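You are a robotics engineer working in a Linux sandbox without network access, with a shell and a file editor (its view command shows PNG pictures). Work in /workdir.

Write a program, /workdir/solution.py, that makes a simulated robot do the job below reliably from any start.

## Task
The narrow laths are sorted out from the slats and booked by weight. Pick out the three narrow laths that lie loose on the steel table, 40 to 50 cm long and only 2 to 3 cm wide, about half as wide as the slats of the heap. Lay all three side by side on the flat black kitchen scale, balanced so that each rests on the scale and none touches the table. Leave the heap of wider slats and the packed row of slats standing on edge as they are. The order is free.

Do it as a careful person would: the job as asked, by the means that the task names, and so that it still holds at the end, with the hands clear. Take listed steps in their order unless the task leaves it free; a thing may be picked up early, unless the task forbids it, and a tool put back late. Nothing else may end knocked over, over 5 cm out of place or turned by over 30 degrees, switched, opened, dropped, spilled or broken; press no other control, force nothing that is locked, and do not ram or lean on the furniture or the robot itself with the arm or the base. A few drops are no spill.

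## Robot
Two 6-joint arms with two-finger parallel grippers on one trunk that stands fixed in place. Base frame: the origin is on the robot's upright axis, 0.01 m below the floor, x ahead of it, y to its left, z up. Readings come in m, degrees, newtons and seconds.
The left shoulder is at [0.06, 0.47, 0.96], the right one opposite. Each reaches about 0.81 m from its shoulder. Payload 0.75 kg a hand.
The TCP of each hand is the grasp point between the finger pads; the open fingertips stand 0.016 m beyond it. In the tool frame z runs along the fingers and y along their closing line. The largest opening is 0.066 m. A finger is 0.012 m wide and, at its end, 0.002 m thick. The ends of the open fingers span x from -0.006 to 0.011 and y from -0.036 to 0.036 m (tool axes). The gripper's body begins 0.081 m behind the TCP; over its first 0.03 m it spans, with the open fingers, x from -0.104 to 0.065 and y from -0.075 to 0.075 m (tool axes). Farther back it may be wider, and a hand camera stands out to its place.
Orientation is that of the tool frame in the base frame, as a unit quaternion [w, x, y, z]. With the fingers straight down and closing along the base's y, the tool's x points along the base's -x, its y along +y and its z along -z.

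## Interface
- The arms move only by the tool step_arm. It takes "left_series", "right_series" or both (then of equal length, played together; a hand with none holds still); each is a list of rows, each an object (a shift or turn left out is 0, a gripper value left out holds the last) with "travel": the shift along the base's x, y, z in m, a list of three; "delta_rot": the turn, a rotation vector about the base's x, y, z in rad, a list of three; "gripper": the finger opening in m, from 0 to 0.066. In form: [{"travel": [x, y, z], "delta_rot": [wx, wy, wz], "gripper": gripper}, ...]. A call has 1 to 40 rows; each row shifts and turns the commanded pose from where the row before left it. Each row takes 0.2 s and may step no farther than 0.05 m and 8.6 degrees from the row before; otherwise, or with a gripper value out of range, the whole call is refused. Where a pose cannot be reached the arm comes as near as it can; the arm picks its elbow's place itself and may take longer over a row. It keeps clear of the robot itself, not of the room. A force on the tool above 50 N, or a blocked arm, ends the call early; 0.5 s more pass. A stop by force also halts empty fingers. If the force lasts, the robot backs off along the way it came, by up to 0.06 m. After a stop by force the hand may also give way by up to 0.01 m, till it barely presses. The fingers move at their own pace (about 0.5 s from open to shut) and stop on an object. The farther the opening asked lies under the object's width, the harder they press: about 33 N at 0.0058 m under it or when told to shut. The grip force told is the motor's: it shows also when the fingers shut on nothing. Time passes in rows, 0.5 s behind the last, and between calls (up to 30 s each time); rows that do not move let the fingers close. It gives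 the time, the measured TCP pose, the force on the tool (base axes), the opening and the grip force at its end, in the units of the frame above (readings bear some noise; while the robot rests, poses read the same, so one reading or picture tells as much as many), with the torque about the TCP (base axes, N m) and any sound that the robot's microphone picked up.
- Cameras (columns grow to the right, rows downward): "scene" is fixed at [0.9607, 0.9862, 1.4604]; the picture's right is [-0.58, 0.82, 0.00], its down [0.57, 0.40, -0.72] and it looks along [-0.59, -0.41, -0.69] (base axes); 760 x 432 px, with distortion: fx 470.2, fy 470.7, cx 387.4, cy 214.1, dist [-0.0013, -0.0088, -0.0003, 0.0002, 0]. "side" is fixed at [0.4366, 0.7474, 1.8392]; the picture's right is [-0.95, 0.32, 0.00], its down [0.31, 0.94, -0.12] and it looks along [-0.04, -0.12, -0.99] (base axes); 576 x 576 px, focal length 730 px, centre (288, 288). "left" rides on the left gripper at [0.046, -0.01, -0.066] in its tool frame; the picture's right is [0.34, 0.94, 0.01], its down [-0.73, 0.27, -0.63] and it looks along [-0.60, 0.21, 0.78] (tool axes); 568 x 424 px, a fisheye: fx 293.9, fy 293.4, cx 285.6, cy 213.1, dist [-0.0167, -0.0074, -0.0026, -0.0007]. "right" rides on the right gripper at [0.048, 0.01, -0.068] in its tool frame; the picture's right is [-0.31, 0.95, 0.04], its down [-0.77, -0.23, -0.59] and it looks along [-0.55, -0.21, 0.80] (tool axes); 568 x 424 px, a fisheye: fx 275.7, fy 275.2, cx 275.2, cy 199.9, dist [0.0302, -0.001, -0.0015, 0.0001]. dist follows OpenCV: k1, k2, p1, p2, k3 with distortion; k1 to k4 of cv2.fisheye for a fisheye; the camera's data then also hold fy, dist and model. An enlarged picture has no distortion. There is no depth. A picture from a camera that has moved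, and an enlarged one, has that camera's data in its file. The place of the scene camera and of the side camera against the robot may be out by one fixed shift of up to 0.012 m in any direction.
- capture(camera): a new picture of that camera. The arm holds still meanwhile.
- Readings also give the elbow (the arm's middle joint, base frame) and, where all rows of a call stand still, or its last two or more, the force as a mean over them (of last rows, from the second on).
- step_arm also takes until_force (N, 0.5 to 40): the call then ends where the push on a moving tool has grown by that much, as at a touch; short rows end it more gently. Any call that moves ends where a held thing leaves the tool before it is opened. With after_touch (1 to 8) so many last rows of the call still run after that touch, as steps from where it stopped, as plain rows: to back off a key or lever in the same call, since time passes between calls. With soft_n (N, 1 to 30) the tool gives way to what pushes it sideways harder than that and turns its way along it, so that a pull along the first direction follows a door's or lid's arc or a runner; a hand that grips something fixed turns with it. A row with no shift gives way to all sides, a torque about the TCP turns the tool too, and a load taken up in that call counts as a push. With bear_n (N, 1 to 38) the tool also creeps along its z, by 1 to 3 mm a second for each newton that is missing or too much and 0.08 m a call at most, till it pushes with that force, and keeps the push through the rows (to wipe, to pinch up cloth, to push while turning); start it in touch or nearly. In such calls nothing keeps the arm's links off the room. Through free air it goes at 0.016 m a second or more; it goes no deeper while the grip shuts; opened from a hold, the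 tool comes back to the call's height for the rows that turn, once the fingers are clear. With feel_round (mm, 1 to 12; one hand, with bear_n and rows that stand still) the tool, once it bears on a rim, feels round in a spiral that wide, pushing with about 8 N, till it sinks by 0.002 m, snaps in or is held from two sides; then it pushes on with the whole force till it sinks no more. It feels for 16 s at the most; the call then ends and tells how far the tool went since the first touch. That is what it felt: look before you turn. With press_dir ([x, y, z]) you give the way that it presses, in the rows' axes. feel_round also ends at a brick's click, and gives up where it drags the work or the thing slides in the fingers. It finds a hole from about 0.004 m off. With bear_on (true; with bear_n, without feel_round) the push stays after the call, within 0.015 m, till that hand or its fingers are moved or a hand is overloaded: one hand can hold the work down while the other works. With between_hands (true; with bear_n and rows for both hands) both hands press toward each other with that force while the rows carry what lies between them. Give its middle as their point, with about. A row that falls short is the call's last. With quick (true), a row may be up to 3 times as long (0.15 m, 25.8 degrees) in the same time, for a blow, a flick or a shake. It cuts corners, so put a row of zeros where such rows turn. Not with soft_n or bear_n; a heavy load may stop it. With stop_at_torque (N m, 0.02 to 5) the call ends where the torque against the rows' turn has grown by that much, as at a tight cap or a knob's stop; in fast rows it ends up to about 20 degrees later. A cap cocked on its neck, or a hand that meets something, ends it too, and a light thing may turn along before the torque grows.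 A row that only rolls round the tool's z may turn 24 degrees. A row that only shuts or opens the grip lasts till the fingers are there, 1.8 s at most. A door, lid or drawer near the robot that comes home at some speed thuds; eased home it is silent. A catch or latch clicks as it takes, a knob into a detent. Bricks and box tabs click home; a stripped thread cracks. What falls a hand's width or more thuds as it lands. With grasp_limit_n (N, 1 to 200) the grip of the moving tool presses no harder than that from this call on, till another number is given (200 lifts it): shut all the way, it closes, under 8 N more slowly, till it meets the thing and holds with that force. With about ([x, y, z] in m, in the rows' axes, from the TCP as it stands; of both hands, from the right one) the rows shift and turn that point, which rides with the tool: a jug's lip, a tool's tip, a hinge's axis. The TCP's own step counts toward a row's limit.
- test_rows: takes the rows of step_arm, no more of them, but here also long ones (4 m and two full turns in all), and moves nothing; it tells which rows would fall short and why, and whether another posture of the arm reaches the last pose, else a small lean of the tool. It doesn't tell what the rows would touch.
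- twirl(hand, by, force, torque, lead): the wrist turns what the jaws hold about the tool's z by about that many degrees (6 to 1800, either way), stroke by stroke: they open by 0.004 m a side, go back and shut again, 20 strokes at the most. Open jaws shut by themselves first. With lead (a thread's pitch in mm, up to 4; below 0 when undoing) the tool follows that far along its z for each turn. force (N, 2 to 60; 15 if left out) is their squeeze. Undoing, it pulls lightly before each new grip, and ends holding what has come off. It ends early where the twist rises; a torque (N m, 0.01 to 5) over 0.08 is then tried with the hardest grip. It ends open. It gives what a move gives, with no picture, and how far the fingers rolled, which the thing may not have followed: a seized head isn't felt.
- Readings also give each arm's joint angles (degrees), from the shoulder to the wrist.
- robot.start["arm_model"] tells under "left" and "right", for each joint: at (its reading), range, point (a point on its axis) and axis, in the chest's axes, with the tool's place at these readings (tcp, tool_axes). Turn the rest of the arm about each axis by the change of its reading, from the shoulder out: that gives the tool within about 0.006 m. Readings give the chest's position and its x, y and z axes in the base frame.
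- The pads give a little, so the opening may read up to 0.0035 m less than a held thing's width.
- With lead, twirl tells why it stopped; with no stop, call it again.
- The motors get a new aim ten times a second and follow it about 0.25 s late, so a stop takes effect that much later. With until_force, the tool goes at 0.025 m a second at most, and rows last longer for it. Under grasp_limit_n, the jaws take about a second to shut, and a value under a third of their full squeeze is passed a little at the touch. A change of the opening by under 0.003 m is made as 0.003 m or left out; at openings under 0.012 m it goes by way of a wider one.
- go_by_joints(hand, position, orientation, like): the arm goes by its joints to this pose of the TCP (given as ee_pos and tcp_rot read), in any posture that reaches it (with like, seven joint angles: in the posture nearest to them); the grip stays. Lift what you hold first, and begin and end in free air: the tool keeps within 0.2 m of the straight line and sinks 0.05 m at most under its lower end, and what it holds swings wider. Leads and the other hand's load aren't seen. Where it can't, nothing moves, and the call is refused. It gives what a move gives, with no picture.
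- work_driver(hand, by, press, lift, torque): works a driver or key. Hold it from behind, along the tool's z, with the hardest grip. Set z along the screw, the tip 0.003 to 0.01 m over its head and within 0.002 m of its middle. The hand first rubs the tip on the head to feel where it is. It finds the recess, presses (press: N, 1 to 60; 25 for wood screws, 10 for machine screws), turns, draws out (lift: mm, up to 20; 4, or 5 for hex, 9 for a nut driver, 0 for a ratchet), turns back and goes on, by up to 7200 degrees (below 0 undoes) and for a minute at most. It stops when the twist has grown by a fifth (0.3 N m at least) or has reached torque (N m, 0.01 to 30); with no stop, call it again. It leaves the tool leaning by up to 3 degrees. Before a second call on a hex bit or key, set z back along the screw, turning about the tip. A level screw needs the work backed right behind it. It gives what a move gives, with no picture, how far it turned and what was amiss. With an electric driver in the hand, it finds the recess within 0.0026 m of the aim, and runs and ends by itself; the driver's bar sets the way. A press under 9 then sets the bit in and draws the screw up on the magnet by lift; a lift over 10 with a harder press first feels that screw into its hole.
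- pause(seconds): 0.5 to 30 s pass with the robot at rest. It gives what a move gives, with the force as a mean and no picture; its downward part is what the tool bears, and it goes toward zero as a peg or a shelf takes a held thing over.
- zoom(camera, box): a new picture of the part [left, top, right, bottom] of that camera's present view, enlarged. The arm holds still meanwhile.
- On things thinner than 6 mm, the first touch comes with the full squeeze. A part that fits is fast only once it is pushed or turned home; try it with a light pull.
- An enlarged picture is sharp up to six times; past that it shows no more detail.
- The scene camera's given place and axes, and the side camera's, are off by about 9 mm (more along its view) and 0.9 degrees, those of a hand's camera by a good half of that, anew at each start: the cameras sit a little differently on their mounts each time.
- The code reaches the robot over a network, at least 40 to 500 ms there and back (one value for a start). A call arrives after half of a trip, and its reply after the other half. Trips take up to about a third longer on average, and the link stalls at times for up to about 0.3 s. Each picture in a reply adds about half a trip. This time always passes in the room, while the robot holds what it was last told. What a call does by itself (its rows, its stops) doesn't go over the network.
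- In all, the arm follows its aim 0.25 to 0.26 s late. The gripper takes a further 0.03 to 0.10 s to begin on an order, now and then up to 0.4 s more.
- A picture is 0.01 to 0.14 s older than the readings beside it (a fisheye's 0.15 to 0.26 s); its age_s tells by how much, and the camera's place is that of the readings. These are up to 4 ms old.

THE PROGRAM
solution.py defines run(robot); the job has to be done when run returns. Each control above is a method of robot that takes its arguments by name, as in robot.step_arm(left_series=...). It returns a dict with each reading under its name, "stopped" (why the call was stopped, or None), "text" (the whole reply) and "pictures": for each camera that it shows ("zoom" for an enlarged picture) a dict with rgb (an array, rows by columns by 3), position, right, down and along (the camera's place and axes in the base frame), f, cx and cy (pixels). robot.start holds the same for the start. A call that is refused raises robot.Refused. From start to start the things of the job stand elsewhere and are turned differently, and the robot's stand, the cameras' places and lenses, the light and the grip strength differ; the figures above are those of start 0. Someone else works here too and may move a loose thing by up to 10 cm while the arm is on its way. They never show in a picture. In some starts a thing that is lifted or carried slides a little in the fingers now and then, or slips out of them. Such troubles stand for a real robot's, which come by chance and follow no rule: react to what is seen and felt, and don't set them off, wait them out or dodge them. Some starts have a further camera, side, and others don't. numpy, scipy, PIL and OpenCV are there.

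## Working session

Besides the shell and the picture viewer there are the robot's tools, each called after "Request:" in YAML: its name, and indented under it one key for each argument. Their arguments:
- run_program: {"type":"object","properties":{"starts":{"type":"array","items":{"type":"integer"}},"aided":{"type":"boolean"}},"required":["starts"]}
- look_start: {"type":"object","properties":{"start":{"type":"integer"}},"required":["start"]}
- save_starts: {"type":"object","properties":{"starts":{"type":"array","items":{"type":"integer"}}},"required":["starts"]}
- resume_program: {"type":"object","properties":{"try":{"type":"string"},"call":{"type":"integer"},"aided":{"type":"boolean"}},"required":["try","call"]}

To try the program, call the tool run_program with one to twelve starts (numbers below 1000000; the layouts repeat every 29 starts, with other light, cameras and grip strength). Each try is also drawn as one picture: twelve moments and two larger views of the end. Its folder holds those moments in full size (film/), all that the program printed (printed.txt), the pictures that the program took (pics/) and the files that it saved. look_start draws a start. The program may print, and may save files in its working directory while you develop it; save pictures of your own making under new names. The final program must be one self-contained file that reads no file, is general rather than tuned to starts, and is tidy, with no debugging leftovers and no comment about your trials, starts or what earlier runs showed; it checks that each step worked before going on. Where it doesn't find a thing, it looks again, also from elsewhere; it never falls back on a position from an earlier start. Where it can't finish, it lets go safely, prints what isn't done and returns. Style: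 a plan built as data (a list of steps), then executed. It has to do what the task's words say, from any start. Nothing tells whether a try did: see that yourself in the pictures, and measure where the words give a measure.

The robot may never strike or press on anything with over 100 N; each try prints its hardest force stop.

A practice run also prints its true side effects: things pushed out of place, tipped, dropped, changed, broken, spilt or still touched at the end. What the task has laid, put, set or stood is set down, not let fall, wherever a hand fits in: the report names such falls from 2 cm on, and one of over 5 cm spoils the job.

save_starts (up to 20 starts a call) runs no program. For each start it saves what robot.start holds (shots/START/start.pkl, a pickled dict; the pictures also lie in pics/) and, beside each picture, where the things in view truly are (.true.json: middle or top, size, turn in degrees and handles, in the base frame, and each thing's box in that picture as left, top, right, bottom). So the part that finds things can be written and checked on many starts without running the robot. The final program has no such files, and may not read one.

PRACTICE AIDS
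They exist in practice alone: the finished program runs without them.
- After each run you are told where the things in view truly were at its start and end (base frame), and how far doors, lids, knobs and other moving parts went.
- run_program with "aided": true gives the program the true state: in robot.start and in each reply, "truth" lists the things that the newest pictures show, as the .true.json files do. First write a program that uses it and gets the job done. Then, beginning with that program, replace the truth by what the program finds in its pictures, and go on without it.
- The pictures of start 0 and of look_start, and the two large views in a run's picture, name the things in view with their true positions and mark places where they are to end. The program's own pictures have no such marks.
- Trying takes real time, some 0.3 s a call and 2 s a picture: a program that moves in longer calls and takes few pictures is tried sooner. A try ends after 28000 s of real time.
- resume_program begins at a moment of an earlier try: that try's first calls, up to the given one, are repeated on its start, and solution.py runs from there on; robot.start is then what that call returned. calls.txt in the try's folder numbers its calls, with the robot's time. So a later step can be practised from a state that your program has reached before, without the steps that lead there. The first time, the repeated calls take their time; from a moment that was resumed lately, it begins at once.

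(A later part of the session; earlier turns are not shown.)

```bash
cd /workdir/dev; cat p3_find.py p4_kin.py
```

```text
# ---------------------------------------------------------------- finding things

class TopView:
    """A picture spread out over a level square: rows run along the base's x, columns along its y."""

    def __init__(self, view, centre, half, cell):
        steps = np.arange(-round(half / cell), round(half / cell) + 1) * cell
        self.points = centre + np.stack(np.meshgrid(steps, steps, 0, indexing="ij"), axis=-1)[:, :, 0]
        self.pixels, self.cell = view.project(self.points), cell
        self.tones, self.usable = sample(view.tones, self.pixels), sample(view.usable, self.pixels)

    def shifted(self, image, distance, axis):
        """For each cell, the value so far ahead of it."""
        return np.roll(image, -round(distance / self.cell), axis)

    def averaged(self, image, length, width):
        return cv2.blur(image, (round(width / self.cell) | 1, round(length / self.cell) | 1), borderType=cv2.BORDER_CONSTANT)

    def peaks(self, image, rate, yaw_step, extent, count):
        """The places and yaws that rate best; `rate` looks for things lying along the rows' direction."""
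        size, yaws, ratings = image.shape[:2], np.arange(-90, 90, yaw_step), []
        for yaw in yaws:
            matrix = cv2.getRotationMatrix2D((size[0] // 2,) * 2, -float(yaw), 1)
            rating = rate(cv2.warpAffine(image, matrix, size)).astype(np.float32)
            ratings.append(cv2.warpAffine(rating, matrix, size, flags=cv2.WARP_INVERSE_MAP | cv2.INTER_LINEAR))
        yaws, ratings = yaws[np.argmax(ratings, axis=0)] * DEG, np.max(ratings, axis=0)
        for _ in range(count):
            cell = np.unravel_index(np.argmax(ratings), size)
            yield ratings[cell], self.points[cell], yaws[cell]
            local = (self.points - self.points[cell]) @ attitude(yaws[cell])
            ratings[np.all(np.abs(local[..., :2]) < extent, axis=2)] = -1


def find_scale(view, table, near, half, size=SCALE_SIZE):
    """The best guess at the scale in one view, with its merit: a colourless slab on bluish steel."""
    top = TopView(view, np.array([*near[:2], table.value[0] + size[2]]), half, 0.006)

    def rate(image):
        tones, usable, sides = image[..., :2], image[..., 2], []
        for axis, sign in itertools.product((0, 1), (-1, 1)):
            inside, outside = (top.shifted(image, sign * step, axis) for step in (-0.012, 0.018))
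            seen = inside[..., 2] * outside[..., 2]
            edge = seen * np.minimum(edge_strength(SCALE_EDGE, inside, outside), 1) * np.clip(0.6 - outside[..., 0] / 0.1, 0.3, 1)
            edge = top.averaged(edge + 0.15 * (1 - seen), *np.roll([0, 0.8 * size[1 - axis]], axis))
            sides.append(top.shifted(edge, sign * size[axis] / 2, axis))
        coloured = usable * np.clip((np.abs(tones[..., 0]) - 0.05) / 0.08, 0, 1) + 0.5 * (1 - usable)
        return np.mean(sides, axis=0) - 0.5 * top.averaged(coloured, 0.8 * size[0], 0.8 * size[1])

    (merit, point, yaw), = top.peaks(np.dstack([top.tones, top.usable]), rate, 6, 0.1, 1)
    return merit, Scale(table, [*point[:2], 0, yaw, 0, 0], size, Scale.FIRST_SIGHT)


def wood_strips(view, table, things):
    """Stretches of narrow wood in one view that no known lath explains, each with its merit."""
    top = TopView(view, things[0].foot + 0.012 * UP, 0.48, 0.004)
    wood = woodiness(top.tones) * top.usable
    for lath in things[1:]:
        wood *= np.isinf(lath.crossing(view.place(), top.points.reshape(-1, 3), 0.003)).reshape(wood.shape)

    def rate(image):
        core, flank = image[..., 0], image[..., 0] + 0.5 * (1 - image[..., 1])
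        flanks = [np.maximum(top.shifted(flank, step, 1), top.shifted(flank, -step, 1)) for step in (0.02, 0.028)]
        return top.averaged(np.maximum(core - np.minimum(*flanks), 0), 0.22, 0.012)

    return [(merit, Lath(table, [*point[:2], 0.002, yaw, 0, 0], (0.22, *LATH_SIZE[1:]), Lath.FIRST_SIGHT))
            for merit, point, yaw in top.peaks(np.dstack([wood, top.usable]), rate, 3, (0.3, 0.022), 4) if merit > 0.35]


def find_ends(views, things, lath, shortest, longest):
    """Slide and stretch a lath along its line to the stretch where its long edges show."""
    line = Lath(lath.table, lath.value[:6], (1.0, *lath.size[1:]), 1)
    marks = np.arange(-0.5, 0.501, 0.004)
    gain = np.zeros(len(marks) - 1)
    for outline in outlines_of(views, [thing for thing in things if thing is not lath], [line]):
        outline.keep(outline.kinds == WOOD_EDGE)
        if len(outline.points):
            shown = np.minimum(outline.search(2.5).strengths, 0.6) - 0.25
            gain += np.histogram((outline.points - lath.foot) @ lath.axes[:, 0], marks, weights=shown)[0]
    total = np.concatenate([[0], np.cumsum(gain)])
    length, middle = marks - marks[:, None], (marks + marks[:, None]) / 2
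    merit = total - total[:, None] - 3 * np.abs(middle) - 3 * length
    best = np.argmax(np.where((length >= shortest) & (length <= longest), merit, -np.inf))
    return middle.flat[best], length.flat[best]


def resting_pose(lath, things):
    """The height and pitch at which a lath comes to rest on the table and on what lies under it."""
    spine = lath.spine()
    along, height = np.linspace(-0.5, 0.5, len(spine)) * lath.size[0], np.zeros(len(spine))
    for thing in things:
        tops = (spine - thing.foot) @ attitude(thing.yaw)[:, 0] * -np.tan(thing.value[4]) + thing.value[2] + thing.size[2]
        over = thing.distance(spine) < lath.size[1] / 2 - 0.006
        if isinstance(thing, Lath):
            over &= (thing is not lath) & (spine[:, 2] - lath.table.value[0] > tops - thing.size[2])
        height = np.where(over, np.maximum(height, tops), height)
    near, far = along < 0, along > 0
    slope = (height[far] - height[near, None]) / (along[far] - along[near, None])
    middle = height[far] - slope * along[far]
    return middle.max(), -np.arctan(slope.flat[np.argmax(middle)])


def grow_lath(views, things, lath):
    """Fit a whole lath to a strip of wood; tells whether it is one."""
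    for _ in range(2):
        fit(views, things + [lath], [lath], (8, 5, 3), [lath])
        middle, lath.value[6] = find_ends(views, things, lath, 0.2, 0.8)
        lath.value[:3] += middle * lath.axes[:, 0]
        lath.mean[[0, 1, 3, 6]] = lath.value[[0, 1, 3, 6]]
        lath.mean[[2, 4]] = resting_pose(lath, things)
    lath.sigma = np.array(Lath.AT_REST)
    fit(views, things + [lath], [lath], (5, 4, 3), [lath])
    return support(views, things + [lath], lath)[0] > 0.6 and np.all((lath.size > LATH_SMALLEST) & (lath.size < LATH_LARGEST))


# ---------------------------------------------------------------- what is known of the bench

class Bench:
    """The table, the scale, the laths and the cameras' errors, with their joint covariance."""
    NUDGED = (0.004, 0.004, 0, 1.5 * DEG, 0, 0, 0, 0, 0)
    MOVED = (0.03, 0.03, 0, 8 * DEG, 0, 0, 0, 0, 0)
    CARRIED = (0.006, 0.006, 0.006, 2 * DEG, 2 * DEG, 1.5 * DEG, 0, 0, 0)
    LAID = (0.006, 0.006, 0.001, 2 * DEG, 0.4 * DEG, 1 * DEG)

    def __init__(self):
        self.estimates, self.covariance = [], np.zeros((0, 0))
        self.table = self.add(Estimate([BENCH_HEIGHT], 0.012))
        self.scale, self.laths = None, []

    @property
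    def things(self):
        return [self.scale, *self.laths]

    def add(self, estimate):
        self.estimates.append(estimate)
        self.covariance = block_diag(self.covariance, np.diag(estimate.sigma ** 2))
        return estimate

    def forget(self, lath):
        own = slices_of(self.estimates)[lath]
        self.covariance = np.delete(np.delete(self.covariance, own, axis=0), own, axis=1)
        self.estimates.remove(lath)
        self.laths.remove(lath)

    def loosen(self, estimate, sigma):
        """Allow for a change of this size in an estimate."""
        own = slices_of(self.estimates)[estimate]
        self.covariance[own, own] += np.diag(np.broadcast_to(sigma, estimate.value.shape) ** 2)

    def reset(self, block, sigma):
        """Start a thing's pose afresh, with this doubt."""
        pose = np.arange(6) + slices_of(self.estimates)[block].start
        self.covariance[pose], self.covariance[:, pose] = 0, 0
        self.covariance[pose, pose] = np.square(sigma)

    def doubt(self, estimate):
        return np.sqrt(np.diag(self.covariance)[slices_of(self.estimates)[estimate]])

    def adjust(self, views, reaches=(7, 5, 3, 2.5), chosen=None, keep=False):
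        """Fit everything to the views; with `keep`, the result is the prior of the next fit."""
        passing = [view.error for view in views if view.error not in self.estimates]
        prior = block_diag(self.covariance, *(np.diag(error.sigma ** 2) for error in passing))
        covariance = fit(views, self.things, self.estimates + passing, reaches, chosen, prior)
        if keep:
            count = len(self.covariance)
            self.covariance = (covariance + covariance.T)[:count, :count] / 2 + 1e-12 * np.eye(count)
            for estimate in self.estimates:
                estimate.mean = estimate.value.copy()

    def locate_scale(self, views):
        """Search the views for the scale, wherever it stands."""
        size = SCALE_SIZE if self.scale is None else self.scale.size
        merit, seen = max((find_scale(view, self.table, (0.55, 0), 1.0, size) for view in views), key=lambda found: found[0])
        if merit < 0.4:
            return False
        if self.scale is None:
            self.scale = self.add(seen)
        else:
            pose = [*seen.value[:2], self.scale.yaw + half_turn(seen.yaw - self.scale.yaw)]
            self.scale.value[[0, 1, 3]] = self.scale.mean[[0, 1, 3]] = pose
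            self.loosen(self.scale, self.MOVED)
        return True

    def locate_laths(self, views):
        strips = [strip for view in views for strip in wood_strips(view, self.table, self.things)]
        for _, lath in sorted(strips, key=lambda strip: -strip[0]):
            if len(self.laths) < LATH_COUNT and not self.explains(lath):
                if grow_lath(views, self.things, lath) and not self.explains(lath):
                    self.laths.append(self.add(lath))
                    self.adjust(views, (5, 3))

    def explains(self, lath):
        return any(np.mean(other.distance(lath.spine()) < 0.004) > 0.5 for other in self.laths)

    def confirmed(self, views, thing):
        """Whether the views agree with where a thing is thought to be, or don't show it at all."""
        shares = [support([view], self.things, thing) for view in views]
        count = sum(n for _, n in shares)
        if count < 25:
            return True
        if sum(share * n for share, n in shares) < 0.55 * count and not any(share > 0.8 and n > 25 for share, n in shares):
            return False
        if thing is self.scale:
            return True
        return abs(find_ends(views, self.things, thing, thing.size[0] - 0.003, thing.size[0] + 0.003)[0]) < 0.025

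    def update(self, views, search=False):
        """Take in new views. Laths that have gone are forgotten, and looked for anew with `search`."""
        self.adjust(views)
        gone = [thing for thing in self.things if not self.confirmed(views, thing)]
        if gone:
            for thing in gone:
                if thing is self.scale:
                    self.locate_scale(views)
                else:
                    self.forget(thing)
            self.adjust(views, (12, 8, 5, 3))
        if search and len(self.laths) < LATH_COUNT:
            self.locate_laths(views)
        self.adjust(views, (3, 2.5), keep=True)

    def find_display(self, views):
        """Turn the scale's model round if its display shows better at the other end."""
        shown = []
        for yaw in (self.scale.yaw, self.scale.yaw + np.pi):
            twin = Scale(self.table, [*self.scale.value[:3], yaw, 0, 0], self.scale.size, 1)
            shown.append(sum(outline.search(4).strengths[outline.kinds == DISPLAY_EDGE].sum()
                             for outline in outlines_of(views, [twin])))
        if shown[1] > 1.5 * shown[0]:
            self.scale.value[3] += np.pi
            self.scale.mean[3] += np.pi


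class Ground:
    """Where the table is bare, where slats lie on it and where its near edge runs."""
    HALF, CELL = 0.48, 0.004

    def __init__(self, views, things):
        self.origin = things[0].foot
        shown = steel = wood = False
        for view in views:
            top = TopView(view, self.origin, self.HALF, self.CELL)
            seen, warmth = top.usable > 0.99, top.tones[..., 0]
            for thing in things:
                seen &= np.isinf(thing.crossing(view.place(), top.points.reshape(-1, 3), 0.006)).reshape(seen.shape)
            shown, steel, wood = shown | seen, steel | seen & (warmth < -0.02), wood | seen & (warmth > 0.12)
        shown &= np.abs((top.points - self.origin) @ things[0].axes[:, 1]) < 0.25
        self.inward, self.edge = self.near_edge(top.points[shown] - self.origin, steel[shown], things[0].heading)
        slats = (wood & ~steel & (self.inside(top.points) > 0.015)).astype(np.uint8)
        slats = cv2.morphologyEx(slats, cv2.MORPH_OPEN, cv2.getStructuringElement(cv2.MORPH_ELLIPSE, (7, 7)))
        self.room_map = cv2.distanceTransform(1 - slats, cv2.DIST_L2, 5) * self.CELL

    @staticmethod
    def near_edge(points, steel, heading):
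        """The line before the scale that best parts steel from the rest: its inward normal and offset."""
        marks, found = np.arange(0, 0.45, 0.004), []
        for yaw in heading + np.arange(-40, 41, 2) * DEG:
            inward = attitude(yaw)[:, 0]
            total = np.cumsum(np.histogram(np.maximum(-points @ inward, 0), marks, weights=steel - 0.5)[0])
            found.append((total.max(), inward, -marks[1 + np.argmax(total)]))
        return max(found, key=lambda edge: edge[0])[1:]

    def inside(self, points):
        """How far points lie in from the table's edge."""
        return (points - self.origin) @ self.inward - self.edge

    def room(self, points):
        """How far points lie from the nearest slat."""
        cells = np.round(((points - self.origin)[..., :2] + self.HALF) / self.CELL).astype(int)
        cells = np.clip(cells, 0, len(self.room_map) - 1)
        return self.room_map[cells[..., 0], cells[..., 1]]


# ---------------------------------------------------------------- the arms

class Setback(Exception):
    """A step did not work out; the job goes on from a fresh look."""


class Link:
    """The robot and its latest readings."""

    def __init__(self, robot):
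        self.robot, self.reading = robot, robot.start

    def step(self, hand, rows):
        """Play the rows; gives the reason if they were cut short."""
        for first in range(0, len(rows), 40):
            try:
                self.reading = self.robot.step_arm(**{hand + "_series": rows[first:first + 40]})
            except self.robot.Refused as refusal:
                return str(refusal)
            if self.reading["stopped"]:
                return self.reading["stopped"]
        return None


class Arm:
    """One arm. Its poses are true poses: the readings, corrected by what its camera has shown."""
    FRICTION_LAG = np.array([0.2, 1.15, 0.35, 0, 0, 0]) * DEG

    def __init__(self, link, hand):
        start = link.reading
        model = start["arm_model"][hand]
        self.link, self.hand, self.shoulder = link, hand, SHOULDER[hand]
        self.joints = [i for i, axis in enumerate(model["axis"]) if np.any(axis)]
        self.home = np.radians(model["at"])[self.joints]
        self.points = np.array(model["point"])[self.joints] + start["chest position"]
        self.hinges = np.array(model["axis"])[self.joints]
        self.home_tcp, self.home_axes = tool_pose(start, hand)
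        self.offsets = Estimate(np.zeros(6), np.array([1.5, 1.0, 1.2, 3.0, 2.0, 3.0]) * DEG)
        self.mount = Estimate(np.zeros(3), 0.005)
        self.seen_error, self.lag = np.zeros(6), np.zeros(6)

    @property
    def opening(self):
        return self.link.reading[self.hand + "_width"]

    def angles(self, reading):
        return np.radians(reading[self.hand + "_joint angles"])[self.joints]

    def forward(self, angles):
        """The TCP, the tool's axes and the Jacobian (shift, then turn)."""
        rotation, shift, points, hinges = np.eye(3), np.zeros(3), [], []
        for point, hinge, own in zip(self.points, self.hinges, turn(self.hinges * (angles - self.home)[:, None])):
            points.append(rotation @ point + shift)
            hinges.append(rotation @ hinge)
            rotation = rotation @ own
            shift = points[-1] - rotation @ point
        tcp = rotation @ self.home_tcp + shift
        return tcp, rotation @ self.home_axes, np.hstack([np.cross(hinges, tcp - points), hinges]).T

    def inverse(self, tcp, axes, angles):
        """The joint readings at which the tool truly has this pose."""
        for _ in range(12):
            here, facing, jacobian = self.forward(angles)
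            here, facing = self.corrected(here, facing, jacobian)
            miss = np.concatenate([tcp - here, rotvec_of(axes @ facing.T)])
            if np.abs(miss).max() < 2e-5:
                break
            step = np.linalg.solve(jacobian.T @ jacobian + 1e-4 * np.eye(6), jacobian.T @ miss)
            angles = angles + step * min(1, 0.3 / np.abs(step).max())
        return angles

    def corrected(self, tcp, axes, jacobian):
        error = jacobian @ self.offsets.value + self.seen_error
        return tcp + error[:3], turn(error[3:]) @ axes

    def pose(self):
        reading = self.link.reading
        return self.corrected(*tool_pose(reading, self.hand), self.forward(self.angles(reading))[2])

    def reach(self, tcp, axes):
        return np.linalg.norm(tcp - HAND_LENGTH * axes[..., 2] - self.shoulder, axis=-1)

    def within_reach(self, tcp, axes, limit):
        """The TCP, drawn level toward the shoulder as far as needed."""
        out = tcp - HAND_LENGTH * axes[:, 2] - self.shoulder
        allowed = np.sqrt(max(limit ** 2 - out[2] ** 2, 0.01)) / np.linalg.norm(out[:2])
        return tcp - max(0, 1 - allowed) * out * (1, 1, 0)

    def rows_to(self, tcp, axes, stride):
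        """Rows along a straight line. A joint that turns back is first sent across its friction."""
        start, facing = self.pose()
        twist = rotvec_of(axes @ facing.T)
        count = int(max(np.linalg.norm(tcp - start), 0.35 * np.linalg.norm(twist)) / stride) + 1
        angles, rows = self.inverse(start, facing, self.angles(self.link.reading)), []
        last = self.forward(angles + self.lag)
        for part in np.arange(1, count + 1) / count:
            ahead = self.inverse(start + part * (tcp - start), turn(part * twist) @ facing, angles)
            lag = np.where(np.abs(ahead - angles) > 0.1 * DEG, np.sign(ahead - angles) * self.FRICTION_LAG, self.lag)
            for aim in ([angles] if np.abs(lag - self.lag).max() > DEG else []) + [ahead]:
                now = self.forward(aim + lag)
                travel, delta_rot = now[0] - last[0], rotvec_of(now[1] @ last[1].T)
                pieces = int(max(np.linalg.norm(travel) / 0.048, np.linalg.norm(delta_rot) / (8 * DEG))) + 1
                rows += [{"travel": (travel / pieces).tolist(), "delta_rot": (delta_rot / pieces).tolist()}] * pieces
                last = now
            angles, self.lag = ahead, lag
        return rows, angles

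    def try_move(self, tcp, axes, stride=0.035, opening=None):
        """Move the tool; gives the reason if it was stopped."""
        rows, aim = self.rows_to(self.within_reach(tcp, axes, FULL_REACH + 0.012), axes, stride)
        if opening is not None:
            rows[0] = {**rows[0], "gripper": float(opening)}
        stopped = self.link.step(self.hand, rows + [{}])
        trailing = self.lag + aim - self.inverse(*self.pose(), self.angles(self.link.reading))
        self.lag = np.zeros(6) if stopped else np.clip(trailing, -1.2 * self.FRICTION_LAG, 1.2 * self.FRICTION_LAG)
        return stopped

    def move(self, tcp, axes, stride=0.035, opening=None):
        stopped = self.try_move(tcp, axes, stride, opening)
        if stopped:
            raise Setback(f"the {self.hand} arm was stopped: {stopped}")

    def settle(self, tcp, axes, tolerance, stride=0.015, tries=3):
        """Move till the miss along, across and above the fingers' line is within tolerance; gives that miss."""
        for _ in range(tries):
            self.move(tcp, axes, stride)
            across = axes[:, 1] * (1, 1, 0) / np.linalg.norm(axes[:2, 1])
            miss = np.array([np.cross(across, UP), across, UP]) @ (self.pose()[0] - tcp)
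            if np.all(np.abs(miss) < tolerance):
                break
        return miss

    def set_opening(self, opening):
        self.link.step(self.hand, [{"gripper": float(np.clip(opening, 0, WIDE_OPEN))}, {}])
```

```bash
cd /workdir/dev; cat p5_plan.py p6_job.py
```

```text
# ---------------------------------------------------------------- planning

Grasp = namedtuple("Grasp", "hand back pitch roll")  # `back` counts from the lath's middle toward the robot.
Move = namedtuple("Move", "lath grasp spot")  # `spot` is in the scale's frame.
Step = namedtuple("Step", "action move", defaults=[None])
MOVE_ACTIONS = ("hover", "straddle", "grip", "lift", "carry", "lower", "release")


def placed(lath, pose):
    """A copy of a lath, lying level at x, y, height and yaw."""
    return Lath(lath.table, [*pose, 0, 0], lath.size, 1)


def side_room(lath, points, others):
    """The free width beside points of a lath's spine, up to the things that stand higher than its underside."""
    near = [other.distance(points) for other in others if other.value[2] + other.size[2] > lath.value[2] + 0.008]
    return np.min([np.ones(points.shape[:-1]), *near], axis=0) - lath.size[1] / 2


def highest_on_way(lath, goal, others):
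    """The greatest height over the table of anything that a lath passes over on its way."""
    spines = np.linspace(lath.spine(21), goal.spine(21), 20)
    tops = [other.value[2] + other.size[2] + abs(np.sin(other.value[4])) * other.size[0] / 2
            for other in others if other.distance(spines).min() < lath.size[1] / 2]
    return max([0.0, *tops])


def lies_under(lath, other):
    spine = other.spine()
    over = lath.distance(spine) < 0
    return over.any() and np.mean((spine[over] - lath.foot) @ lath.axes[:, 2]) > lath.size[2] / 2


def well_laid(lath, scale):
    """Level on the scale, along it, balanced with some margin and off its button."""
    along, across, height, yaw = scale.spot_of(lath)
    return (abs(along) < scale.size[0] / 2 - 0.035 and abs(across) < scale.size[1] / 2 - 0.005
            and abs(height - scale.size[2]) < 0.007 and abs(lath.value[4]) < 2 * DEG and abs(yaw) < 6 * DEG
            and lath.distance(scale.at(scale.BUTTON)) > scale.BUTTON_RADIUS - 0.003)


class Planner:
    """Chooses lanes on the scale and, for each lath, the arm and grasp that take it there.
    Where no single grasp does that well, the lath is first laid down within easier reach."""
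    HAND, BACK, PITCH, ROLL = (grid.ravel() for grid in np.meshgrid(
        (0, 1), np.arange(-0.06, 0.231, 0.01), np.arange(0, 36, 5) * DEG, np.arange(-10, 11, 2.5) * DEG))
    AXES = tool_axes(0, PITCH, ROLL)
    EXTRA_MOVE_COST = 3.0

    def __init__(self, bench, ground, hands, failed):
        self.scale, self.laths, self.ground, self.failed = bench.scale, bench.laths, ground, failed
        self.allowed = np.isin(self.HAND, [HANDS.index(hand) for hand in hands])

    def strain(self, lath, others):
        """For every grasp, how awkward it is on a lath that lies so; inf where it can't be had."""
        level = attitude(lath.yaw)
        tips, axes = lath.foot - self.BACK[:, None] * lath.axes[:, 0], level @ self.AXES
        shoulders = np.array([SHOULDER[hand] for hand in HANDS])[self.HAND]
        out = tips + 0.04 * UP - (HAND_LENGTH + TIP_NEAR[2]) * axes[..., 2] - shoulders
        reach = np.linalg.norm(out, axis=1)
        rise = np.arcsin(out[:, 2] / reach) - np.arccos(np.minimum(reach / (UPPER_ARM + FOREARM), 1))
        forearm = np.cos(rise)[:, None] * out * (1, 1, 0) / np.linalg.norm(out[:, :2], axis=1, keepdims=True)
        bend = np.arccos(np.minimum(np.sum((forearm + np.sin(rise)[:, None] * UP) * axes[..., 2], axis=1), 1))
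        shortfalls = [(reach - EASY_REACH) / 0.015, (22 * DEG - bend) / (5 * DEG),
                      (0.014 - np.maximum(side_room(lath, tips, others), 0)) / 0.003,
                      (0.045 - np.linalg.norm(tips - self.scale.at(Scale.BUTTON), axis=1)) / 0.006]
        for side in (-1, 1):
            rail_end = tips + axes @ (0, 0.075 * side, -0.097)
            shortfalls.append(np.minimum(0.012 - self.ground.room(rail_end), 0.012) / 0.008)
        possible = self.allowed & (reach < FULL_REACH) & (self.BACK < lath.size[0] / 2 - 0.025)
        return np.where(possible, np.sum(np.maximum(shortfalls, 0) ** 2, axis=0), np.inf)

    def best_move(self, lath, start, goal):
        """The cost and the move between two stations, each a spot with its strains."""
        (start_spot, start_strain), (spot, strain) = start, goal
        leverage = 1.0 if abs(spot[2] - start_spot[2]) > 0.005 else 0.4
        cost = start_strain + strain + leverage * (self.BACK / 0.06) ** 2 + (self.PITCH / (25 * DEG)) ** 2 + (self.ROLL / (6 * DEG)) ** 2
        for move in self.failed:
            if abs(move.lath.size - lath.size).max() < 0.03:
                cost = cost + 2 * (self.HAND == HANDS.index(move.grasp.hand)) * (np.abs(self.BACK - move.grasp.back) < 0.015)
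        best = np.argmin(cost)
        return cost[best], Move(lath, Grasp(HANDS[self.HAND[best]], self.BACK[best], self.PITCH[best], self.ROLL[best]), spot)

    def crowding(self, lath, others):
        """How badly a lath fits where it lies; inf where it would touch something or tip."""
        spine, half = lath.spine(41), lath.size[1] / 2
        beside, slats = side_room(lath, spine, others).min(), self.ground.room(spine).min() - half
        if lath.value[2] > 0.005:
            button = lath.distance(self.scale.at(Scale.BUTTON)) - Scale.BUTTON_RADIUS
            fits = beside > 0.005 and button > 0.009 and self.scale.distance(lath.foot) < -0.011 and slats > -0.005
            shortfalls = [(LATH_GAP - beside) / 0.003, (0.07 - slats) / 0.012]
        else:
            fits = beside > 0.014 and slats > 0.005 and self.ground.inside(lath.foot) > 0.06
            shortfalls = [(0.03 - beside) / 0.012, (0.025 - slats) / 0.012, (0.09 - self.ground.inside(lath.foot)) / 0.02]
        return np.sum(np.maximum(shortfalls, 0) ** 2) if fits else np.inf

    def stations(self, lath, spots, others):
        """Those of the (cost, spot) pairs where the lath fits, each as the spot with its strains."""
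        found = []
        for cost, spot in spots:
            there = placed(lath, self.scale.pose_of(spot))
            cost += self.crowding(there, others)
            if np.isfinite(cost):
                found.append((spot, cost + self.strain(there, others)))
        return found

    def lane_spots(self, lane):
        return [((along / 0.035) ** 2 + (aside / 0.003) ** 2 + (yaw / 1.0) ** 2, np.array([along, lane + aside, self.scale.size[2], yaw * DEG]))
                for along in np.arange(-0.06, 0.001, 0.01) for aside in (-0.004, 0, 0.004) for yaw in (-1.5, 0, 1.5)]

    def table_spots(self, lath):
        along, across, height, yaw = self.scale.spot_of(lath)
        span = 0.06 if height < 0.005 else 0.24
        return [(abs(aside) / 0.1 + abs(twist) / 20, np.array([along - back, across + aside, 0, yaw + twist * DEG]))
                for back in np.arange(0, 0.121, 0.02) for aside in np.arange(-span, span + 0.001, 0.015) for twist in (-14, -7, 0, 7, 14)]

    def route(self, lath, lane, lanes, others):
        """The cost and the one or two moves that take a lath to its lane."""
        def cheapest(start, goals):
            return min((self.best_move(lath, start, goal) for goal in goals), key=lambda option: option[0], default=(np.inf, None))

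        start = self.scale.spot_of(lath), self.strain(lath, others)
        goals = sorted(self.stations(lath, self.lane_spots(lane), others), key=lambda goal: goal[1].min())[:25]
        cost, move = cheapest(start, goals)
        options = [(cost, [move])]
        if cost > 2 * self.EXTRA_MOVE_COST:
            halts = self.table_spots(lath) + [spot for other in lanes for spot in self.lane_spots(other)[4::9]]
            for halt in self.stations(lath, halts, others):
                cost, move = self.best_move(lath, start, halt)
                if cost < min(option[0] for option in options):
                    more, onward = cheapest(halt, goals)
                    options.append((cost + more + self.EXTRA_MOVE_COST, [move, onward]))
                    if halt[0][2] < 0.005 < start[0][2]:
                        options.append((cost + 1000, [move]))
        return min(options, key=lambda option: option[0])

    def lanes(self):
        """Each lath's place across the scale: in their present order, packed beside the button."""
        button = (self.scale.at(Scale.BUTTON) - self.scale.foot) @ attitude(self.scale.heading)[:, 1]
        way, lanes = -np.sign(button), {}
        edge = button + way * Scale.BUTTON_RADIUS
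        for lath in sorted(self.laths, key=lambda lath: way * self.scale.spot_of(lath)[1]):
            lanes[lath] = edge + way * (LATH_GAP + lath.size[1] / 2)
            edge = lanes[lath] + way * lath.size[1] / 2
        return lanes

    def moves(self):
        lanes, moves = self.lanes(), []
        lying = {lath: lath for lath in self.laths}
        waiting = [lath for lath in self.laths if not (
            well_laid(lath, self.scale) and np.all(np.abs(self.scale.spot_of(lath)[[1, 3]] - (lanes[lath], 0)) < (0.008, 2.5 * DEG)))]
        while waiting:
            def others(lath):
                return [self.scale] + [lying[other] for other in lying if other is not lath]

            def hindrance(lath):
                goal = placed(lath, self.scale.pose_of((0, lanes[lath], 0, 0)))
                return any(lies_under(lath, other) for other in others(lath)[1:]), highest_on_way(lath, goal, others(lath)[1:])

            for lath in sorted(waiting, key=hindrance):
                cost, route = self.route(lath, lanes[lath], lanes.values(), others(lath))
                if np.isfinite(cost):
                    break
            else:
                break
            moves += route
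            lying[lath] = placed(lath, self.scale.pose_of(route[-1].spot))
            waiting.remove(lath)
        return moves


# ---------------------------------------------------------------- looking

class Eyes:
    """Takes the pictures and keeps the cameras' calibration."""

    def __init__(self, link, bench):
        self.link, self.bench = link, bench
        self.fixed = {name: View(picture, bench.add(Estimate(np.zeros(6), [0.009] * 3 + [0.7 * DEG] * 3)))
                      for name, picture in link.reading["pictures"].items() if name not in HANDS}
        self.finger_views = {hand: [] for hand in HANDS}
        self.registered = set()

    def hand_view(self, arm):
        self.link.reading = self.link.robot.pause(seconds=0.5)
        picture = self.link.robot.capture(camera=arm.hand)["pictures"][arm.hand]
        finger_views = self.finger_views[arm.hand]
        if len(finger_views) < 4 and arm.opening > WIDE_OPEN - 0.005:
            finger_views.append(HandView(picture, self.link.reading, arm))
            find_mount(finger_views)
        return HandView(picture, self.link.reading, arm)

    def fixed_views(self):
        """The fixed cameras' views, enlarged round the scale once that is known."""
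        views, robot = [], self.link.robot
        for name, whole in self.fixed.items():
            if self.bench.scale is None:
                picture = robot.capture(camera=name)["pictures"][name]
            else:
                corners = whole.project(self.bench.scale.foot + BALL[BALL[:, 2] == 0] * 0.4)
                box = np.clip([corners.min(axis=0), corners.max(axis=0)], 0, whole.usable.shape[::-1])
                picture = robot.zoom(camera=name, box=box.astype(int).ravel().tolist())["pictures"]["zoom"]
            views.append(View(picture, whole.error))
            for hand in HANDS:
                views[-1].blank_arm(self.link.reading, hand)
        return views

    def register(self, views):
        """Give cameras that are new to the bench their rough place."""
        cameras = [view.arm.hand if isinstance(view, HandView) else view.error for view in views]
        for camera, view in zip(cameras, views):
            if camera not in self.registered:
                sigma = [0.02, 0.02, 0.01] + [3 * DEG] * 3 if camera in HANDS else 1.3 * view.error.sigma
                register(view, self.bench.things, sigma)
        self.registered.update(cameras)

    def look(self, arm, fixed=True):
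        """Bring the bench and the arm's true pose up to date."""
        view = self.hand_view(arm)
        view.blank_robot()
        self.take_in(view, self.fixed_views() if fixed else [])

    def take_in(self, view, fixed_views):
        self.bench.loosen(view.arm.offsets, 0.1 * DEG)
        self.bench.update([view] + fixed_views)
        view.arm.seen_error = view.error.value

    def look_at_held(self, arm, lath):
        """The same with a lath in the hand, which may have tipped or slid between the fingers."""
        view = self.hand_view(arm)
        view.blank_robot()
        view.error.value = arm.seen_error.copy()
        outlines = outlines_of([view], [lath])
        if outlines:
            tcp, axes = view.tool()
            pivot, level = tcp + 0.008 * axes[:, 2], lath.axes
            points, steps, kinds = contrast_probe(outlines, 80)

            def score(slips, coarseness):
                moved = pivot + (slips[:, None, :3] + (points - pivot) @ level @ turn(-slips[:, 3:])) @ level.T
                step = 0.5 * coarseness * steps
                return contrast(view, kinds, view.project(moved - step), view.project(moved + step))

            slip = best_trial(score, np.zeros(6), np.array([1e-4, 0.001, 0.003, 1 * DEG, 4 * DEG, 0.7 * DEG]), 1500)
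            lath.set_pose(pivot + level @ (slip[:3] + turn(slip[3:]) @ level.T @ (lath.foot - pivot)), level @ turn(slip[3:]))
        self.bench.loosen(lath, Bench.CARRIED)
        self.take_in(view, self.fixed_views())


# ---------------------------------------------------------------- the job

class Job:
    """Each action of the plan is a method that checks its own result and raises Setback if it failed."""
    ROUNDS = 14
    TRAVEL_HEIGHT = 0.24
    CARRY_CLEARANCE = 0.02

    def __init__(self, robot):
        self.link, self.bench = Link(robot), Bench()
        self.arms = {hand: Arm(self.link, hand) for hand in HANDS}
        for arm in self.arms.values():
            self.bench.add(arm.offsets)
        self.eyes = Eyes(self.link, self.bench)
        self.ground, self.failed = None, []
        self.hold = None  # The held lath's foot and axes, in tool axes.
        self.origin = None  # Where the held lath lay.

    def run(self):
        for _ in range(self.ROUNDS):
            self.execute([Step("survey")])
            if not self.undone():
                break
            self.execute(self.plan())
        self.execute([Step("rest")])
        print("Not done: " + "; ".join(self.undone()) if self.undone() else "The three laths lie side by side on the scale.")

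    def plan(self):
        if self.ground is None:
            return []
        hands = [hand for hand in HANDS if hand in self.eyes.registered]
        return [Step(action, move) for move in Planner(self.bench, self.ground, hands, self.failed).moves()
                for action in MOVE_ACTIONS]

    def execute(self, steps):
        for step in steps:
            try:
                getattr(self, step.action)(*([] if step.move is None else [self.arms[step.move.grasp.hand], step.move]))
            except Setback as setback:
                print(f"Setback at {step.action}: {setback}")
                if step.move is not None:
                    self.recover(self.arms[step.move.grasp.hand], step.move)
                return

    def undone(self):
        scale, laths = self.bench.scale, self.bench.laths
        if scale is None:
            return ["the scale was not found"]
        counts = {"not found": LATH_COUNT - len(laths), "not laid on the scale": sum(not well_laid(lath, scale) for lath in laths)}
        return [f"{count} of the laths {what}" for what, count in counts.items() if count]

    # Moving about

    def travel(self, arm, tcp, axes):
        """Take the open hand to a pose; a long way leads over everything on the table."""
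        start, facing = arm.pose()
        height = self.bench.table.value[0] + self.TRAVEL_HEIGHT
        if np.linalg.norm(tcp - start) > 0.06:
            for point, turned in ((start, facing), (tcp, axes)):
                if point[2] < height - 0.02:
                    arm.move(arm.within_reach(np.array([*point[:2], height]), turned, EASY_REACH), turned, opening=WIDE_OPEN)
        arm.move(arm.within_reach(tcp, axes, FULL_REACH), axes, opening=WIDE_OPEN)

    def park(self, arm):
        home = arm.shoulder + (0.24, 0, 0.18)
        if np.linalg.norm(arm.pose()[0] - home) > 0.05:
            self.travel(arm, home, FINGERS_DOWN)

    def make_way_for(self, arm):
        for other in self.arms.values():
            if other is not arm:
                self.park(other)

    def rest(self):
        self.make_way_for(None)

    def lookout(self, arm, target):
        """The steepest pose within reach from which the target shows between the fingers, or None."""
        side = np.sign(arm.shoulder[1])
        inward = -np.sign((arm.shoulder - target) @ attitude(self.bench.scale.heading)[:, 1])
        for lean, swing in sorted(itertools.product(range(0, 31, 5), range(0, 31, 10)), key=lambda pair: 2 * pair[0] ** 2 + pair[1] ** 2):
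            frame = attitude(self.bench.scale.heading + inward * swing * DEG, 0, inward * lean * DEG)
            tcp, axes = target + frame @ (-0.28, -0.05 * side, 0.29), frame @ tool_axes(0, -5 * DEG)
            if arm.reach(tcp, axes) < EASY_REACH:
                return tcp, axes
        return None

    # Finding things

    def search_scale(self):
        views = self.eyes.fixed_views()
        for arm, yaw in itertools.product(self.arms.values(), (0, -40 * DEG, 40 * DEG)):
            if self.bench.locate_scale(views):
                return
            self.make_way_for(arm)
            self.travel(arm, arm.shoulder + attitude(yaw) @ (0.3, 0, 0.18), tool_axes(yaw))
            views = [self.eyes.hand_view(arm)]
            views[0].blank_robot()
        if not self.bench.locate_scale(views):
            raise Setback("no camera shows the scale")

    def survey(self):
        """Look over both sides of the scale, and farther round it while laths are missing."""
        bench, hand_views = self.bench, []
        if bench.scale is None:
            self.rest()
            self.search_scale()
        for targets in ([(0, 0.075), (0, -0.08)], [(0, 0), (-0.08, 0.2), (-0.08, -0.2)]):
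            new_views = []
            for arm, target in itertools.product(self.arms.values(), targets):
                pose = self.lookout(arm, bench.scale.foot + attitude(bench.scale.heading) @ (*target, 0))
                if pose:
                    self.make_way_for(arm)
                    self.travel(arm, *pose)
                    new_views.append(self.eyes.hand_view(arm))
            for view in new_views:
                view.blank_robot()
            self.rest()
            hand_views += new_views
            views = hand_views + self.eyes.fixed_views()
            self.eyes.register(views)
            for thing in bench.things:
                bench.loosen(thing, Bench.NUDGED)
            if self.ground is None:
                bench.adjust(views)
                bench.find_display(views)
            bench.update(views, search=True)
            if len(bench.laths) == LATH_COUNT:
                break
        if hand_views:
            self.ground = Ground(hand_views, bench.things)

    def require(self, lath):
        if lath not in self.bench.laths:
            raise Setback("the lath is not where it was expected")

    # Picking up

    def others(self, lath):
        return [thing for thing in self.bench.things if thing is not lath]

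    def grasp_pose(self, move):
        """The TCP, axes and opening with which the fingers stand on either side of the lath."""
        lath, grasp = move.lath, move.grasp
        point = lath.foot - grasp.back * lath.axes[:, 0]
        opening = lath.size[1] + np.clip(side_room(lath, point, self.others(lath)) - 0.008, 0.009, 0.024)
        axes = tool_axes(lath.yaw, grasp.pitch - lath.value[4], grasp.roll)
        corners = np.array([(np.add(tip, (0, opening / 2, 0))) * (1, side, 1) for tip in (TIP_NEAR, TIP_FAR) for side in (-1, 1)])
        return point + (0.003 - (corners @ axes[2]).min()) * UP, axes, opening

    def hover(self, arm, move):
        self.require(move.lath)
        self.make_way_for(arm)
        tcp, axes, _ = self.grasp_pose(move)
        self.travel(arm, tcp + 0.08 * UP, axes)
        self.bench.loosen(move.lath, Bench.NUDGED)
        self.eyes.look(arm)
        self.require(move.lath)
        tcp, axes, _ = self.grasp_pose(move)
        if arm.reach(tcp, axes) > FULL_REACH + 0.012:
            raise Setback("the lath is out of reach for this grasp")

    def straddle(self, arm, move):
        tcp, axes, opening = self.grasp_pose(move)
        above = (move.lath.size[2] + 0.008) * UP
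        arm.move(tcp + above + 0.012 * UP, axes, 0.02, opening)
        self.bench.loosen(move.lath, Bench.NUDGED)
        self.eyes.look(arm, fixed=False)
        self.require(move.lath)
        tcp, axes, opening = self.grasp_pose(move)
        arm.settle(tcp + above, axes, (0.015, max(0.0015, (opening - move.lath.size[1]) / 7), 0.01))
        miss = arm.settle(tcp, axes, (0.02, 0.008, 0.003), 0.01, tries=2)
        if miss[2] > 0.007:
            self.failed.append(move)
            raise Setback("the fingers did not get down beside the lath")

    def grip(self, arm, move):
        lath = move.lath
        arm.set_opening(0)
        if abs(arm.opening - lath.size[1]) > 0.006:
            self.failed.append(move)
            raise Setback(f"the fingers closed to {arm.opening:.3f} m, which is not the lath's width")
        tcp, axes = arm.pose()
        along, foot = lath.axes[:, 0] @ axes * (1, 0, 1), (lath.foot - tcp) @ axes * (1, 0, 1)
        along /= np.linalg.norm(along)
        self.hold = foot, np.array([along, (0, 1, 0), np.cross(along, (0, 1, 0))]).T
        self.origin = placed(lath, lath.value[:4])

    # Carrying and laying down

    def check_held(self, arm, lath):
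        if arm.opening < lath.size[1] - 0.008:
            raise Setback("the lath slipped out of the fingers")

    def follow_held(self, arm, lath):
        tcp, axes = arm.pose()
        lath.set_pose(tcp + axes @ self.hold[0], axes @ self.hold[1])

    def measure_held(self, arm, lath):
        self.follow_held(arm, lath)
        self.eyes.look_at_held(arm, lath)
        self.check_held(arm, lath)
        self.require(lath)
        tcp, axes = arm.pose()
        self.hold = (lath.foot - tcp) @ axes, axes.T @ lath.axes

    def holding_pose(self, move, there, height):
        """The tool's pose that holds the lath level over a place, its lowest edge so high over the table."""
        roll = move.grasp.roll
        axes = attitude(there.yaw, 0, roll) @ self.hold[1].T
        edge_up = abs(np.sin(roll)) * there.size[1] / 2
        return np.array([*there.value[:2], self.bench.table.value[0] + height + edge_up]) - axes @ self.hold[0], axes

    def goal(self, move):
        return placed(move.lath, self.bench.scale.pose_of(move.spot))

    def lift(self, arm, move):
        lath = move.lath
        for _ in range(3):
            highest = highest_on_way(self.origin, self.goal(move), self.others(lath))
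            arm.settle(*self.holding_pose(move, self.origin, highest + self.CARRY_CLEARANCE), (0.02, 0.01, 0.006), 0.012, tries=2)
            self.measure_held(arm, lath)
            if not highest or lath.spine()[:, 2].min() - self.bench.table.value[0] > highest + 0.006:
                return
        self.failed.append(move)
        raise Setback("the lath hangs too low in this grasp")

    def carry(self, arm, move):
        lath = move.lath
        height = highest_on_way(self.origin, self.goal(move), self.others(lath)) + self.CARRY_CLEARANCE
        for _ in range(4):
            arm.move(*self.holding_pose(move, self.goal(move), height), 0.018)
            self.measure_held(arm, lath)
            goal = self.goal(move)
            if side_room(goal, goal.spine(), self.others(lath)).min() < 0.003:
                raise Setback("the place is no longer free")
            if np.all(np.abs((lath.spine() - goal.spine()) @ goal.axes)[:, :2] < (0.02, 0.012)):
                return
        self.failed.append(move)
        raise Setback("the lath could not be brought over its place")

    def lower(self, arm, move):
        self.set_down(arm, move, self.goal(move))

    def set_down(self, arm, move, there):
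        arm.settle(*self.holding_pose(move, there, there.value[2] + 0.008), (0.012, 0.0015, 0.008), 0.008)
        miss = arm.settle(*self.holding_pose(move, there, there.value[2] - 0.002), (0.015, 0.004, 0.004), 0.006, tries=2)
        self.check_held(arm, move.lath)
        if miss[2] > 0.012:
            raise Setback("the lath met something above its place")

    def release(self, arm, move):
        lath = move.lath
        self.let_go(arm, lath)
        self.eyes.look(arm)
        self.require(lath)
        if np.any(np.abs(self.bench.scale.spot_of(lath) - move.spot) > (0.03, 0.012, 0.008, 5 * DEG)):
            raise Setback("the lath did not come to lie in its place")

    def let_go(self, arm, lath):
        """Open just enough, and draw the fingers up."""
        if self.hold is not None and lath in self.bench.laths:
            self.follow_held(arm, lath)
            height, pitch = resting_pose(lath, self.bench.things)
            lath.set_pose(np.array([*lath.value[:2], self.bench.table.value[0] + height]), attitude(lath.yaw, pitch))
            self.bench.reset(lath, Bench.LAID)
        self.hold = None
        if arm.opening < lath.size[1] + 0.006 or self.link.reading[arm.hand + "_grasp_force"] > 5:
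            arm.set_opening(arm.opening + 0.008)
        tcp, axes = arm.pose()
        arm.try_move(tcp + 0.03 * UP, axes, 0.008)
        arm.try_move(tcp + 0.08 * UP, axes, 0.02)
        arm.set_opening(WIDE_OPEN)

    def recover(self, arm, move):
        """Put back a lath that is still in the hand, and take the hand up."""
        if self.hold is not None:
            try:
                self.check_held(arm, move.lath)
                self.follow_held(arm, move.lath)
                height = highest_on_way(move.lath, self.origin, self.others(move.lath)) + self.CARRY_CLEARANCE
                for there in (move.lath, self.origin):
                    arm.move(*self.holding_pose(move, there, height), 0.015)
                self.set_down(arm, move, self.origin)
            except Setback as setback:
                print(f"Not put back: {setback}")
        if self.hold is not None or arm.pose()[0][2] < self.bench.table.value[0] + 0.08:
            self.let_go(arm, move.lath)


def run(robot):
    Job(robot).run()
```

```bash
cd /workdir/dev; cat debug.py build.py replay.py tr.sh; ls /workdir/runs
```

```text
# ---- development wrapper
import pickle, time, traceback
np.set_printoptions(precision=4, suppress=True, linewidth=250)
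REPLAY = False
PLANS = []
class Recorder:
    def __init__(s, robot):
        s.robot, s.Refused, s.log = robot, robot.Refused, []
        s.start = dict(robot.start); s.truth = {}
        if NO_SIDE(robot.start): s.start['pictures'] = {k: v for k, v in s.start['pictures'].items() if k != 'side'}; print('NO SIDE')
        s.note('start', {}, s.start)
    def note(s, name, kw, r):
        r2 = dict(r)
        if r.get('truth'):
            r2['truth'] = [t for t in r['truth'] if t['name'] in ('narrow lath', 'kitchen scale')]
            for t in r2['truth']: s.truth[tuple(t['size'])] = t
        r2['pictures'] = {k: {**v, 'rgb': cv2.imencode('.png', np.asarray(v['rgb']))[1]} for k, v in r.get('pictures', {}).items()} if not REPLAY else {}
        s.log.append((name, kw, r2))
    def __getattr__(s, name):
        def call(**kw):
            r = getattr(s.robot, name)(**kw); s.note(name, kw, r)
            if r.get('stopped'): print('   STOPPED', r['stopped'], '|', r['text'][-300:].replace('\n', ' '))
            if name == 'step_arm':
                h = list(kw)[0].split('_')[0]; s.fmax = max(getattr(s.__dict__, 'get')('fmax', 0), np.linalg.norm(r[h + '_force']))
                if 'sound' in r and r['sound']: print('   SOUND', r['sound'])
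            return r
        return call
def true_spots(rec):
    T = list(rec.truth.values()); sc = [t for t in T if t['name'] == 'kitchen scale']
    if not sc: return None, []
    sc = sc[0]; yaw = half_turn((sc['yaw'] + 90) * DEG); o = np.array([*sc['centre'][:2], sc['foot_top_z'][0]])
    return sc, [(t, np.array([*((np.array(t['centre']) - o - t['size'][2] / 2 * UP) @ attitude(yaw)), half_turn(t['yaw'] * DEG - yaw)])) for t in T if t['name'] == 'narrow lath']
def fmt(sp): return '(%4.0f %4.0f %3.0f %5.1f)' % (*(np.array(sp[:3]) * 1000), sp[3] / DEG)
def lname(size): return 'C' if size[0] > 0.46 else 'A' if size[1] < 0.025 else 'B'
def wrap(name):
    f = getattr(Job, name)
    def g(self, *a):
        rec = self.link.robot; rec.fmax = 0; t0 = time.process_time()
        try: f(self, *a)
        finally:
            b = self.bench; sc, T = true_spots(rec)
            line = '%-8s #%3d t%5.0f cpu%.1f F%2.0f' % (name, len(rec.log) - 1, self.link.reading['time_s'], time.process_time() - t0, rec.fmax)
            if a:
                tcp, ax = a[0].pose(); line += ' %s r%.3f z%3.0f w%4.1f' % (a[0].hand[0], a[0].reach(tcp, ax), (tcp[2] - b.table.value[0]) * 1000, a[0].opening * 1000)
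            if sc: line += ' tab%+.0f' % ((b.table.value[0] - sc['foot_top_z'][0]) * 1000)
            for l in ([a[1].lath] if a else b.laths):
                line += ('' if a else '\n    ') + ' %s %s p%4.1f r%4.1f %s' % (lname(l.size), fmt(b.scale.spot_of(l)), l.value[4] / DEG, l.value[5] / DEG, (l.size * 1000).round(1))
                for t, sp in T:
                    if lname(t['size']) == lname(l.size): line += ' TRUE %s tilt %s' % (fmt(sp), t['tilt'])
            print(line)
    setattr(Job, name, g)
for n in MOVE_ACTIONS + ('survey', 'recover'): wrap(n)
_moves = Planner.moves
def moves(self):
    M = _moves(self)
    if REPLAY and PLANS:
        for m in M: print('  NOW  %s %s d%.2f p%2d r%3d %s' % (lname(m.lath.size), m.grasp.hand, m.grasp.back, round(m.grasp.pitch / DEG), round(m.grasp.roll / DEG), fmt(m.spot)))
        M = [Move(min(self.laths, key=lambda l: np.linalg.norm(l.foot - f)), Grasp(*g), sp) for f, g, sp in PLANS.pop(0)]
    else: PLANS.append([(m.lath.foot, tuple(m.grasp), m.spot) for m in M])
    for m in M: print('  PLAN %s %s d%.2f p%2d r%3d %s' % (lname(m.lath.size), m.grasp.hand, m.grasp.back, round(m.grasp.pitch / DEG), round(m.grasp.roll / DEG), fmt(m.spot)))
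    return M
Planner.moves = moves
_conf = Bench.confirmed
def confirmed(self, views, thing):
    ok = _conf(self, views, thing)
    if not ok: print('   GONE', 'scale' if thing is self.scale else lname(thing.size), [(round(float(a), 2), n) for a, n in (support([v], self.things, thing) for v in views)])
    return ok
Bench.confirmed = confirmed
_run = run
def run(robot):
    import io, contextlib
    rec = None; out = io.StringIO()
    try:
        with contextlib.redirect_stdout(out):
            rec = Recorder(robot)
            _run(rec)
    except Exception: out.write(traceback.format_exc())
    finally:
        txt = out.getvalue()
        if REPLAY: print(txt)
        else:
            open('trace.txt', 'w').write(txt); pickle.dump((rec.log, PLANS), open('rec.pkl', 'wb'))
            print('\n'.join(l[:150] for l in txt.split('\n') if l.startswith(('Setback', 'Not ', 'The ', 'NO SIDE')) or 'Error' in l))
import glob,sys
src=''.join(open(f).read() for f in sorted(glob.glob('/workdir/dev/p[0-9]_*.py')))
mode=sys.argv[1] if len(sys.argv)>1 else 'debug'
if mode!='final':
    src+='\nNO_SIDE = '+{'debug':'lambda st: False','noside':'lambda st: True','mix':"lambda st: int(st['pictures']['scene']['f']*10)%2==0"}[mode]+'\n'+open('/workdir/dev/debug.py').read()
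    for f in sys.argv[2:]: src+=open(f).read()
open('/workdir/solution.py','w').write(src); compile(src,'s','exec'); print(len(src.split('\n')),'lines')
from lib import *
import lib
G=lib.__dict__; G['NO_SIDE']=lambda st: False
exec(compile(open('/workdir/dev/debug.py').read(),'/workdir/dev/debug.py','exec'),G); G['REPLAY']=True
class End(BaseException): pass
class Replay:
    class Refused(Exception): pass
    def __init__(s,run):
        s.log,plans=pickle.load(open(glob.glob(f'/workdir/runs/{run}/rec.pkl')[0],'rb')); G['PLANS'][:]=plans
        s.i=0; s.last=s.start=s.get(0)
    def get(s,i):
        r=dict(s.log[i][2]); r['pictures']={k:{**v,'rgb':cv2.imdecode(v['rgb'],1)} for k,v in r['pictures'].items()}; return r
    def step_arm(s,**k):
        if s.i+1<len(s.log) and s.log[s.i+1][0]=='step_arm':
            only=lambda k:not any('travel' in r for r in list(k.values())[0])
            if only(k):
                j=s.i+1
                while j<len(s.log) and s.log[j][0]=='step_arm' and not only(s.log[j][1]): j+=1
                if j<len(s.log) and s.log[j][0]=='step_arm': s.i=j; s.last=s.get(j)
            elif not only(s.log[s.i+1][1]): s.i+=1; s.last=s.get(s.i)
        return s.last
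    def seek(s,name,cam=None):
        s.i+=1
        while s.i<len(s.log) and (s.log[s.i][0]!=name or s.log[s.i][1].get('camera')!=cam): s.i+=1
        if s.i>=len(s.log): raise End()
        return s.get(s.i)
    def pause(s,**k): s.last=s.seek('pause'); return s.last
    def capture(s,camera): return s.seek('capture',camera)
    def zoom(s,camera,box): return s.seek('zoom',camera)
SHOTS=[];GROUNDS=[]
_upd=Bench.update
def play(run,want=lambda i:False):
    rb=Replay(run)
    def upd(self,views,*a,**k):
        r=_upd(self,views,*a,**k)
        if want(rb.i): SHOTS.extend((f'{run[-6:]} #{rb.i}',draw(v,self.things)) for v in views)
        return r
    Bench.update=upd
    try: G['run'](rb)
    except End: pass
_gi=Ground.__init__
def gi(self,views,things,*a):
    import copy
    _gi(self,views,things,*a); GROUNDS.append((self,views,copy.deepcopy(things)))
Ground.__init__=gi
if __name__=='__main__':
    W=[int(x) for x in sys.argv[2:]]
    play(sys.argv[1],lambda i:any(abs(i-w)<=1 for w in W))
    if SHOTS: sheet([s[1] for s in SHOTS],3,568,labels=[s[0] for s in SHOTS])
#!/bin/bash
sed -E 's/\[ *[0-9]{3}\.[^]]*\]//; s/ cpu[0-9.]+//; s/ t +[0-9]+ / /; s/  +/ /g' /workdir/runs/$1/trace.txt
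003_start9
004_start9
005_start0
005_start1
005_start12
005_start19
005_start26
006_start1
007_start0
007_start1
007_start15
007_start19
007_start20
007_start22
```

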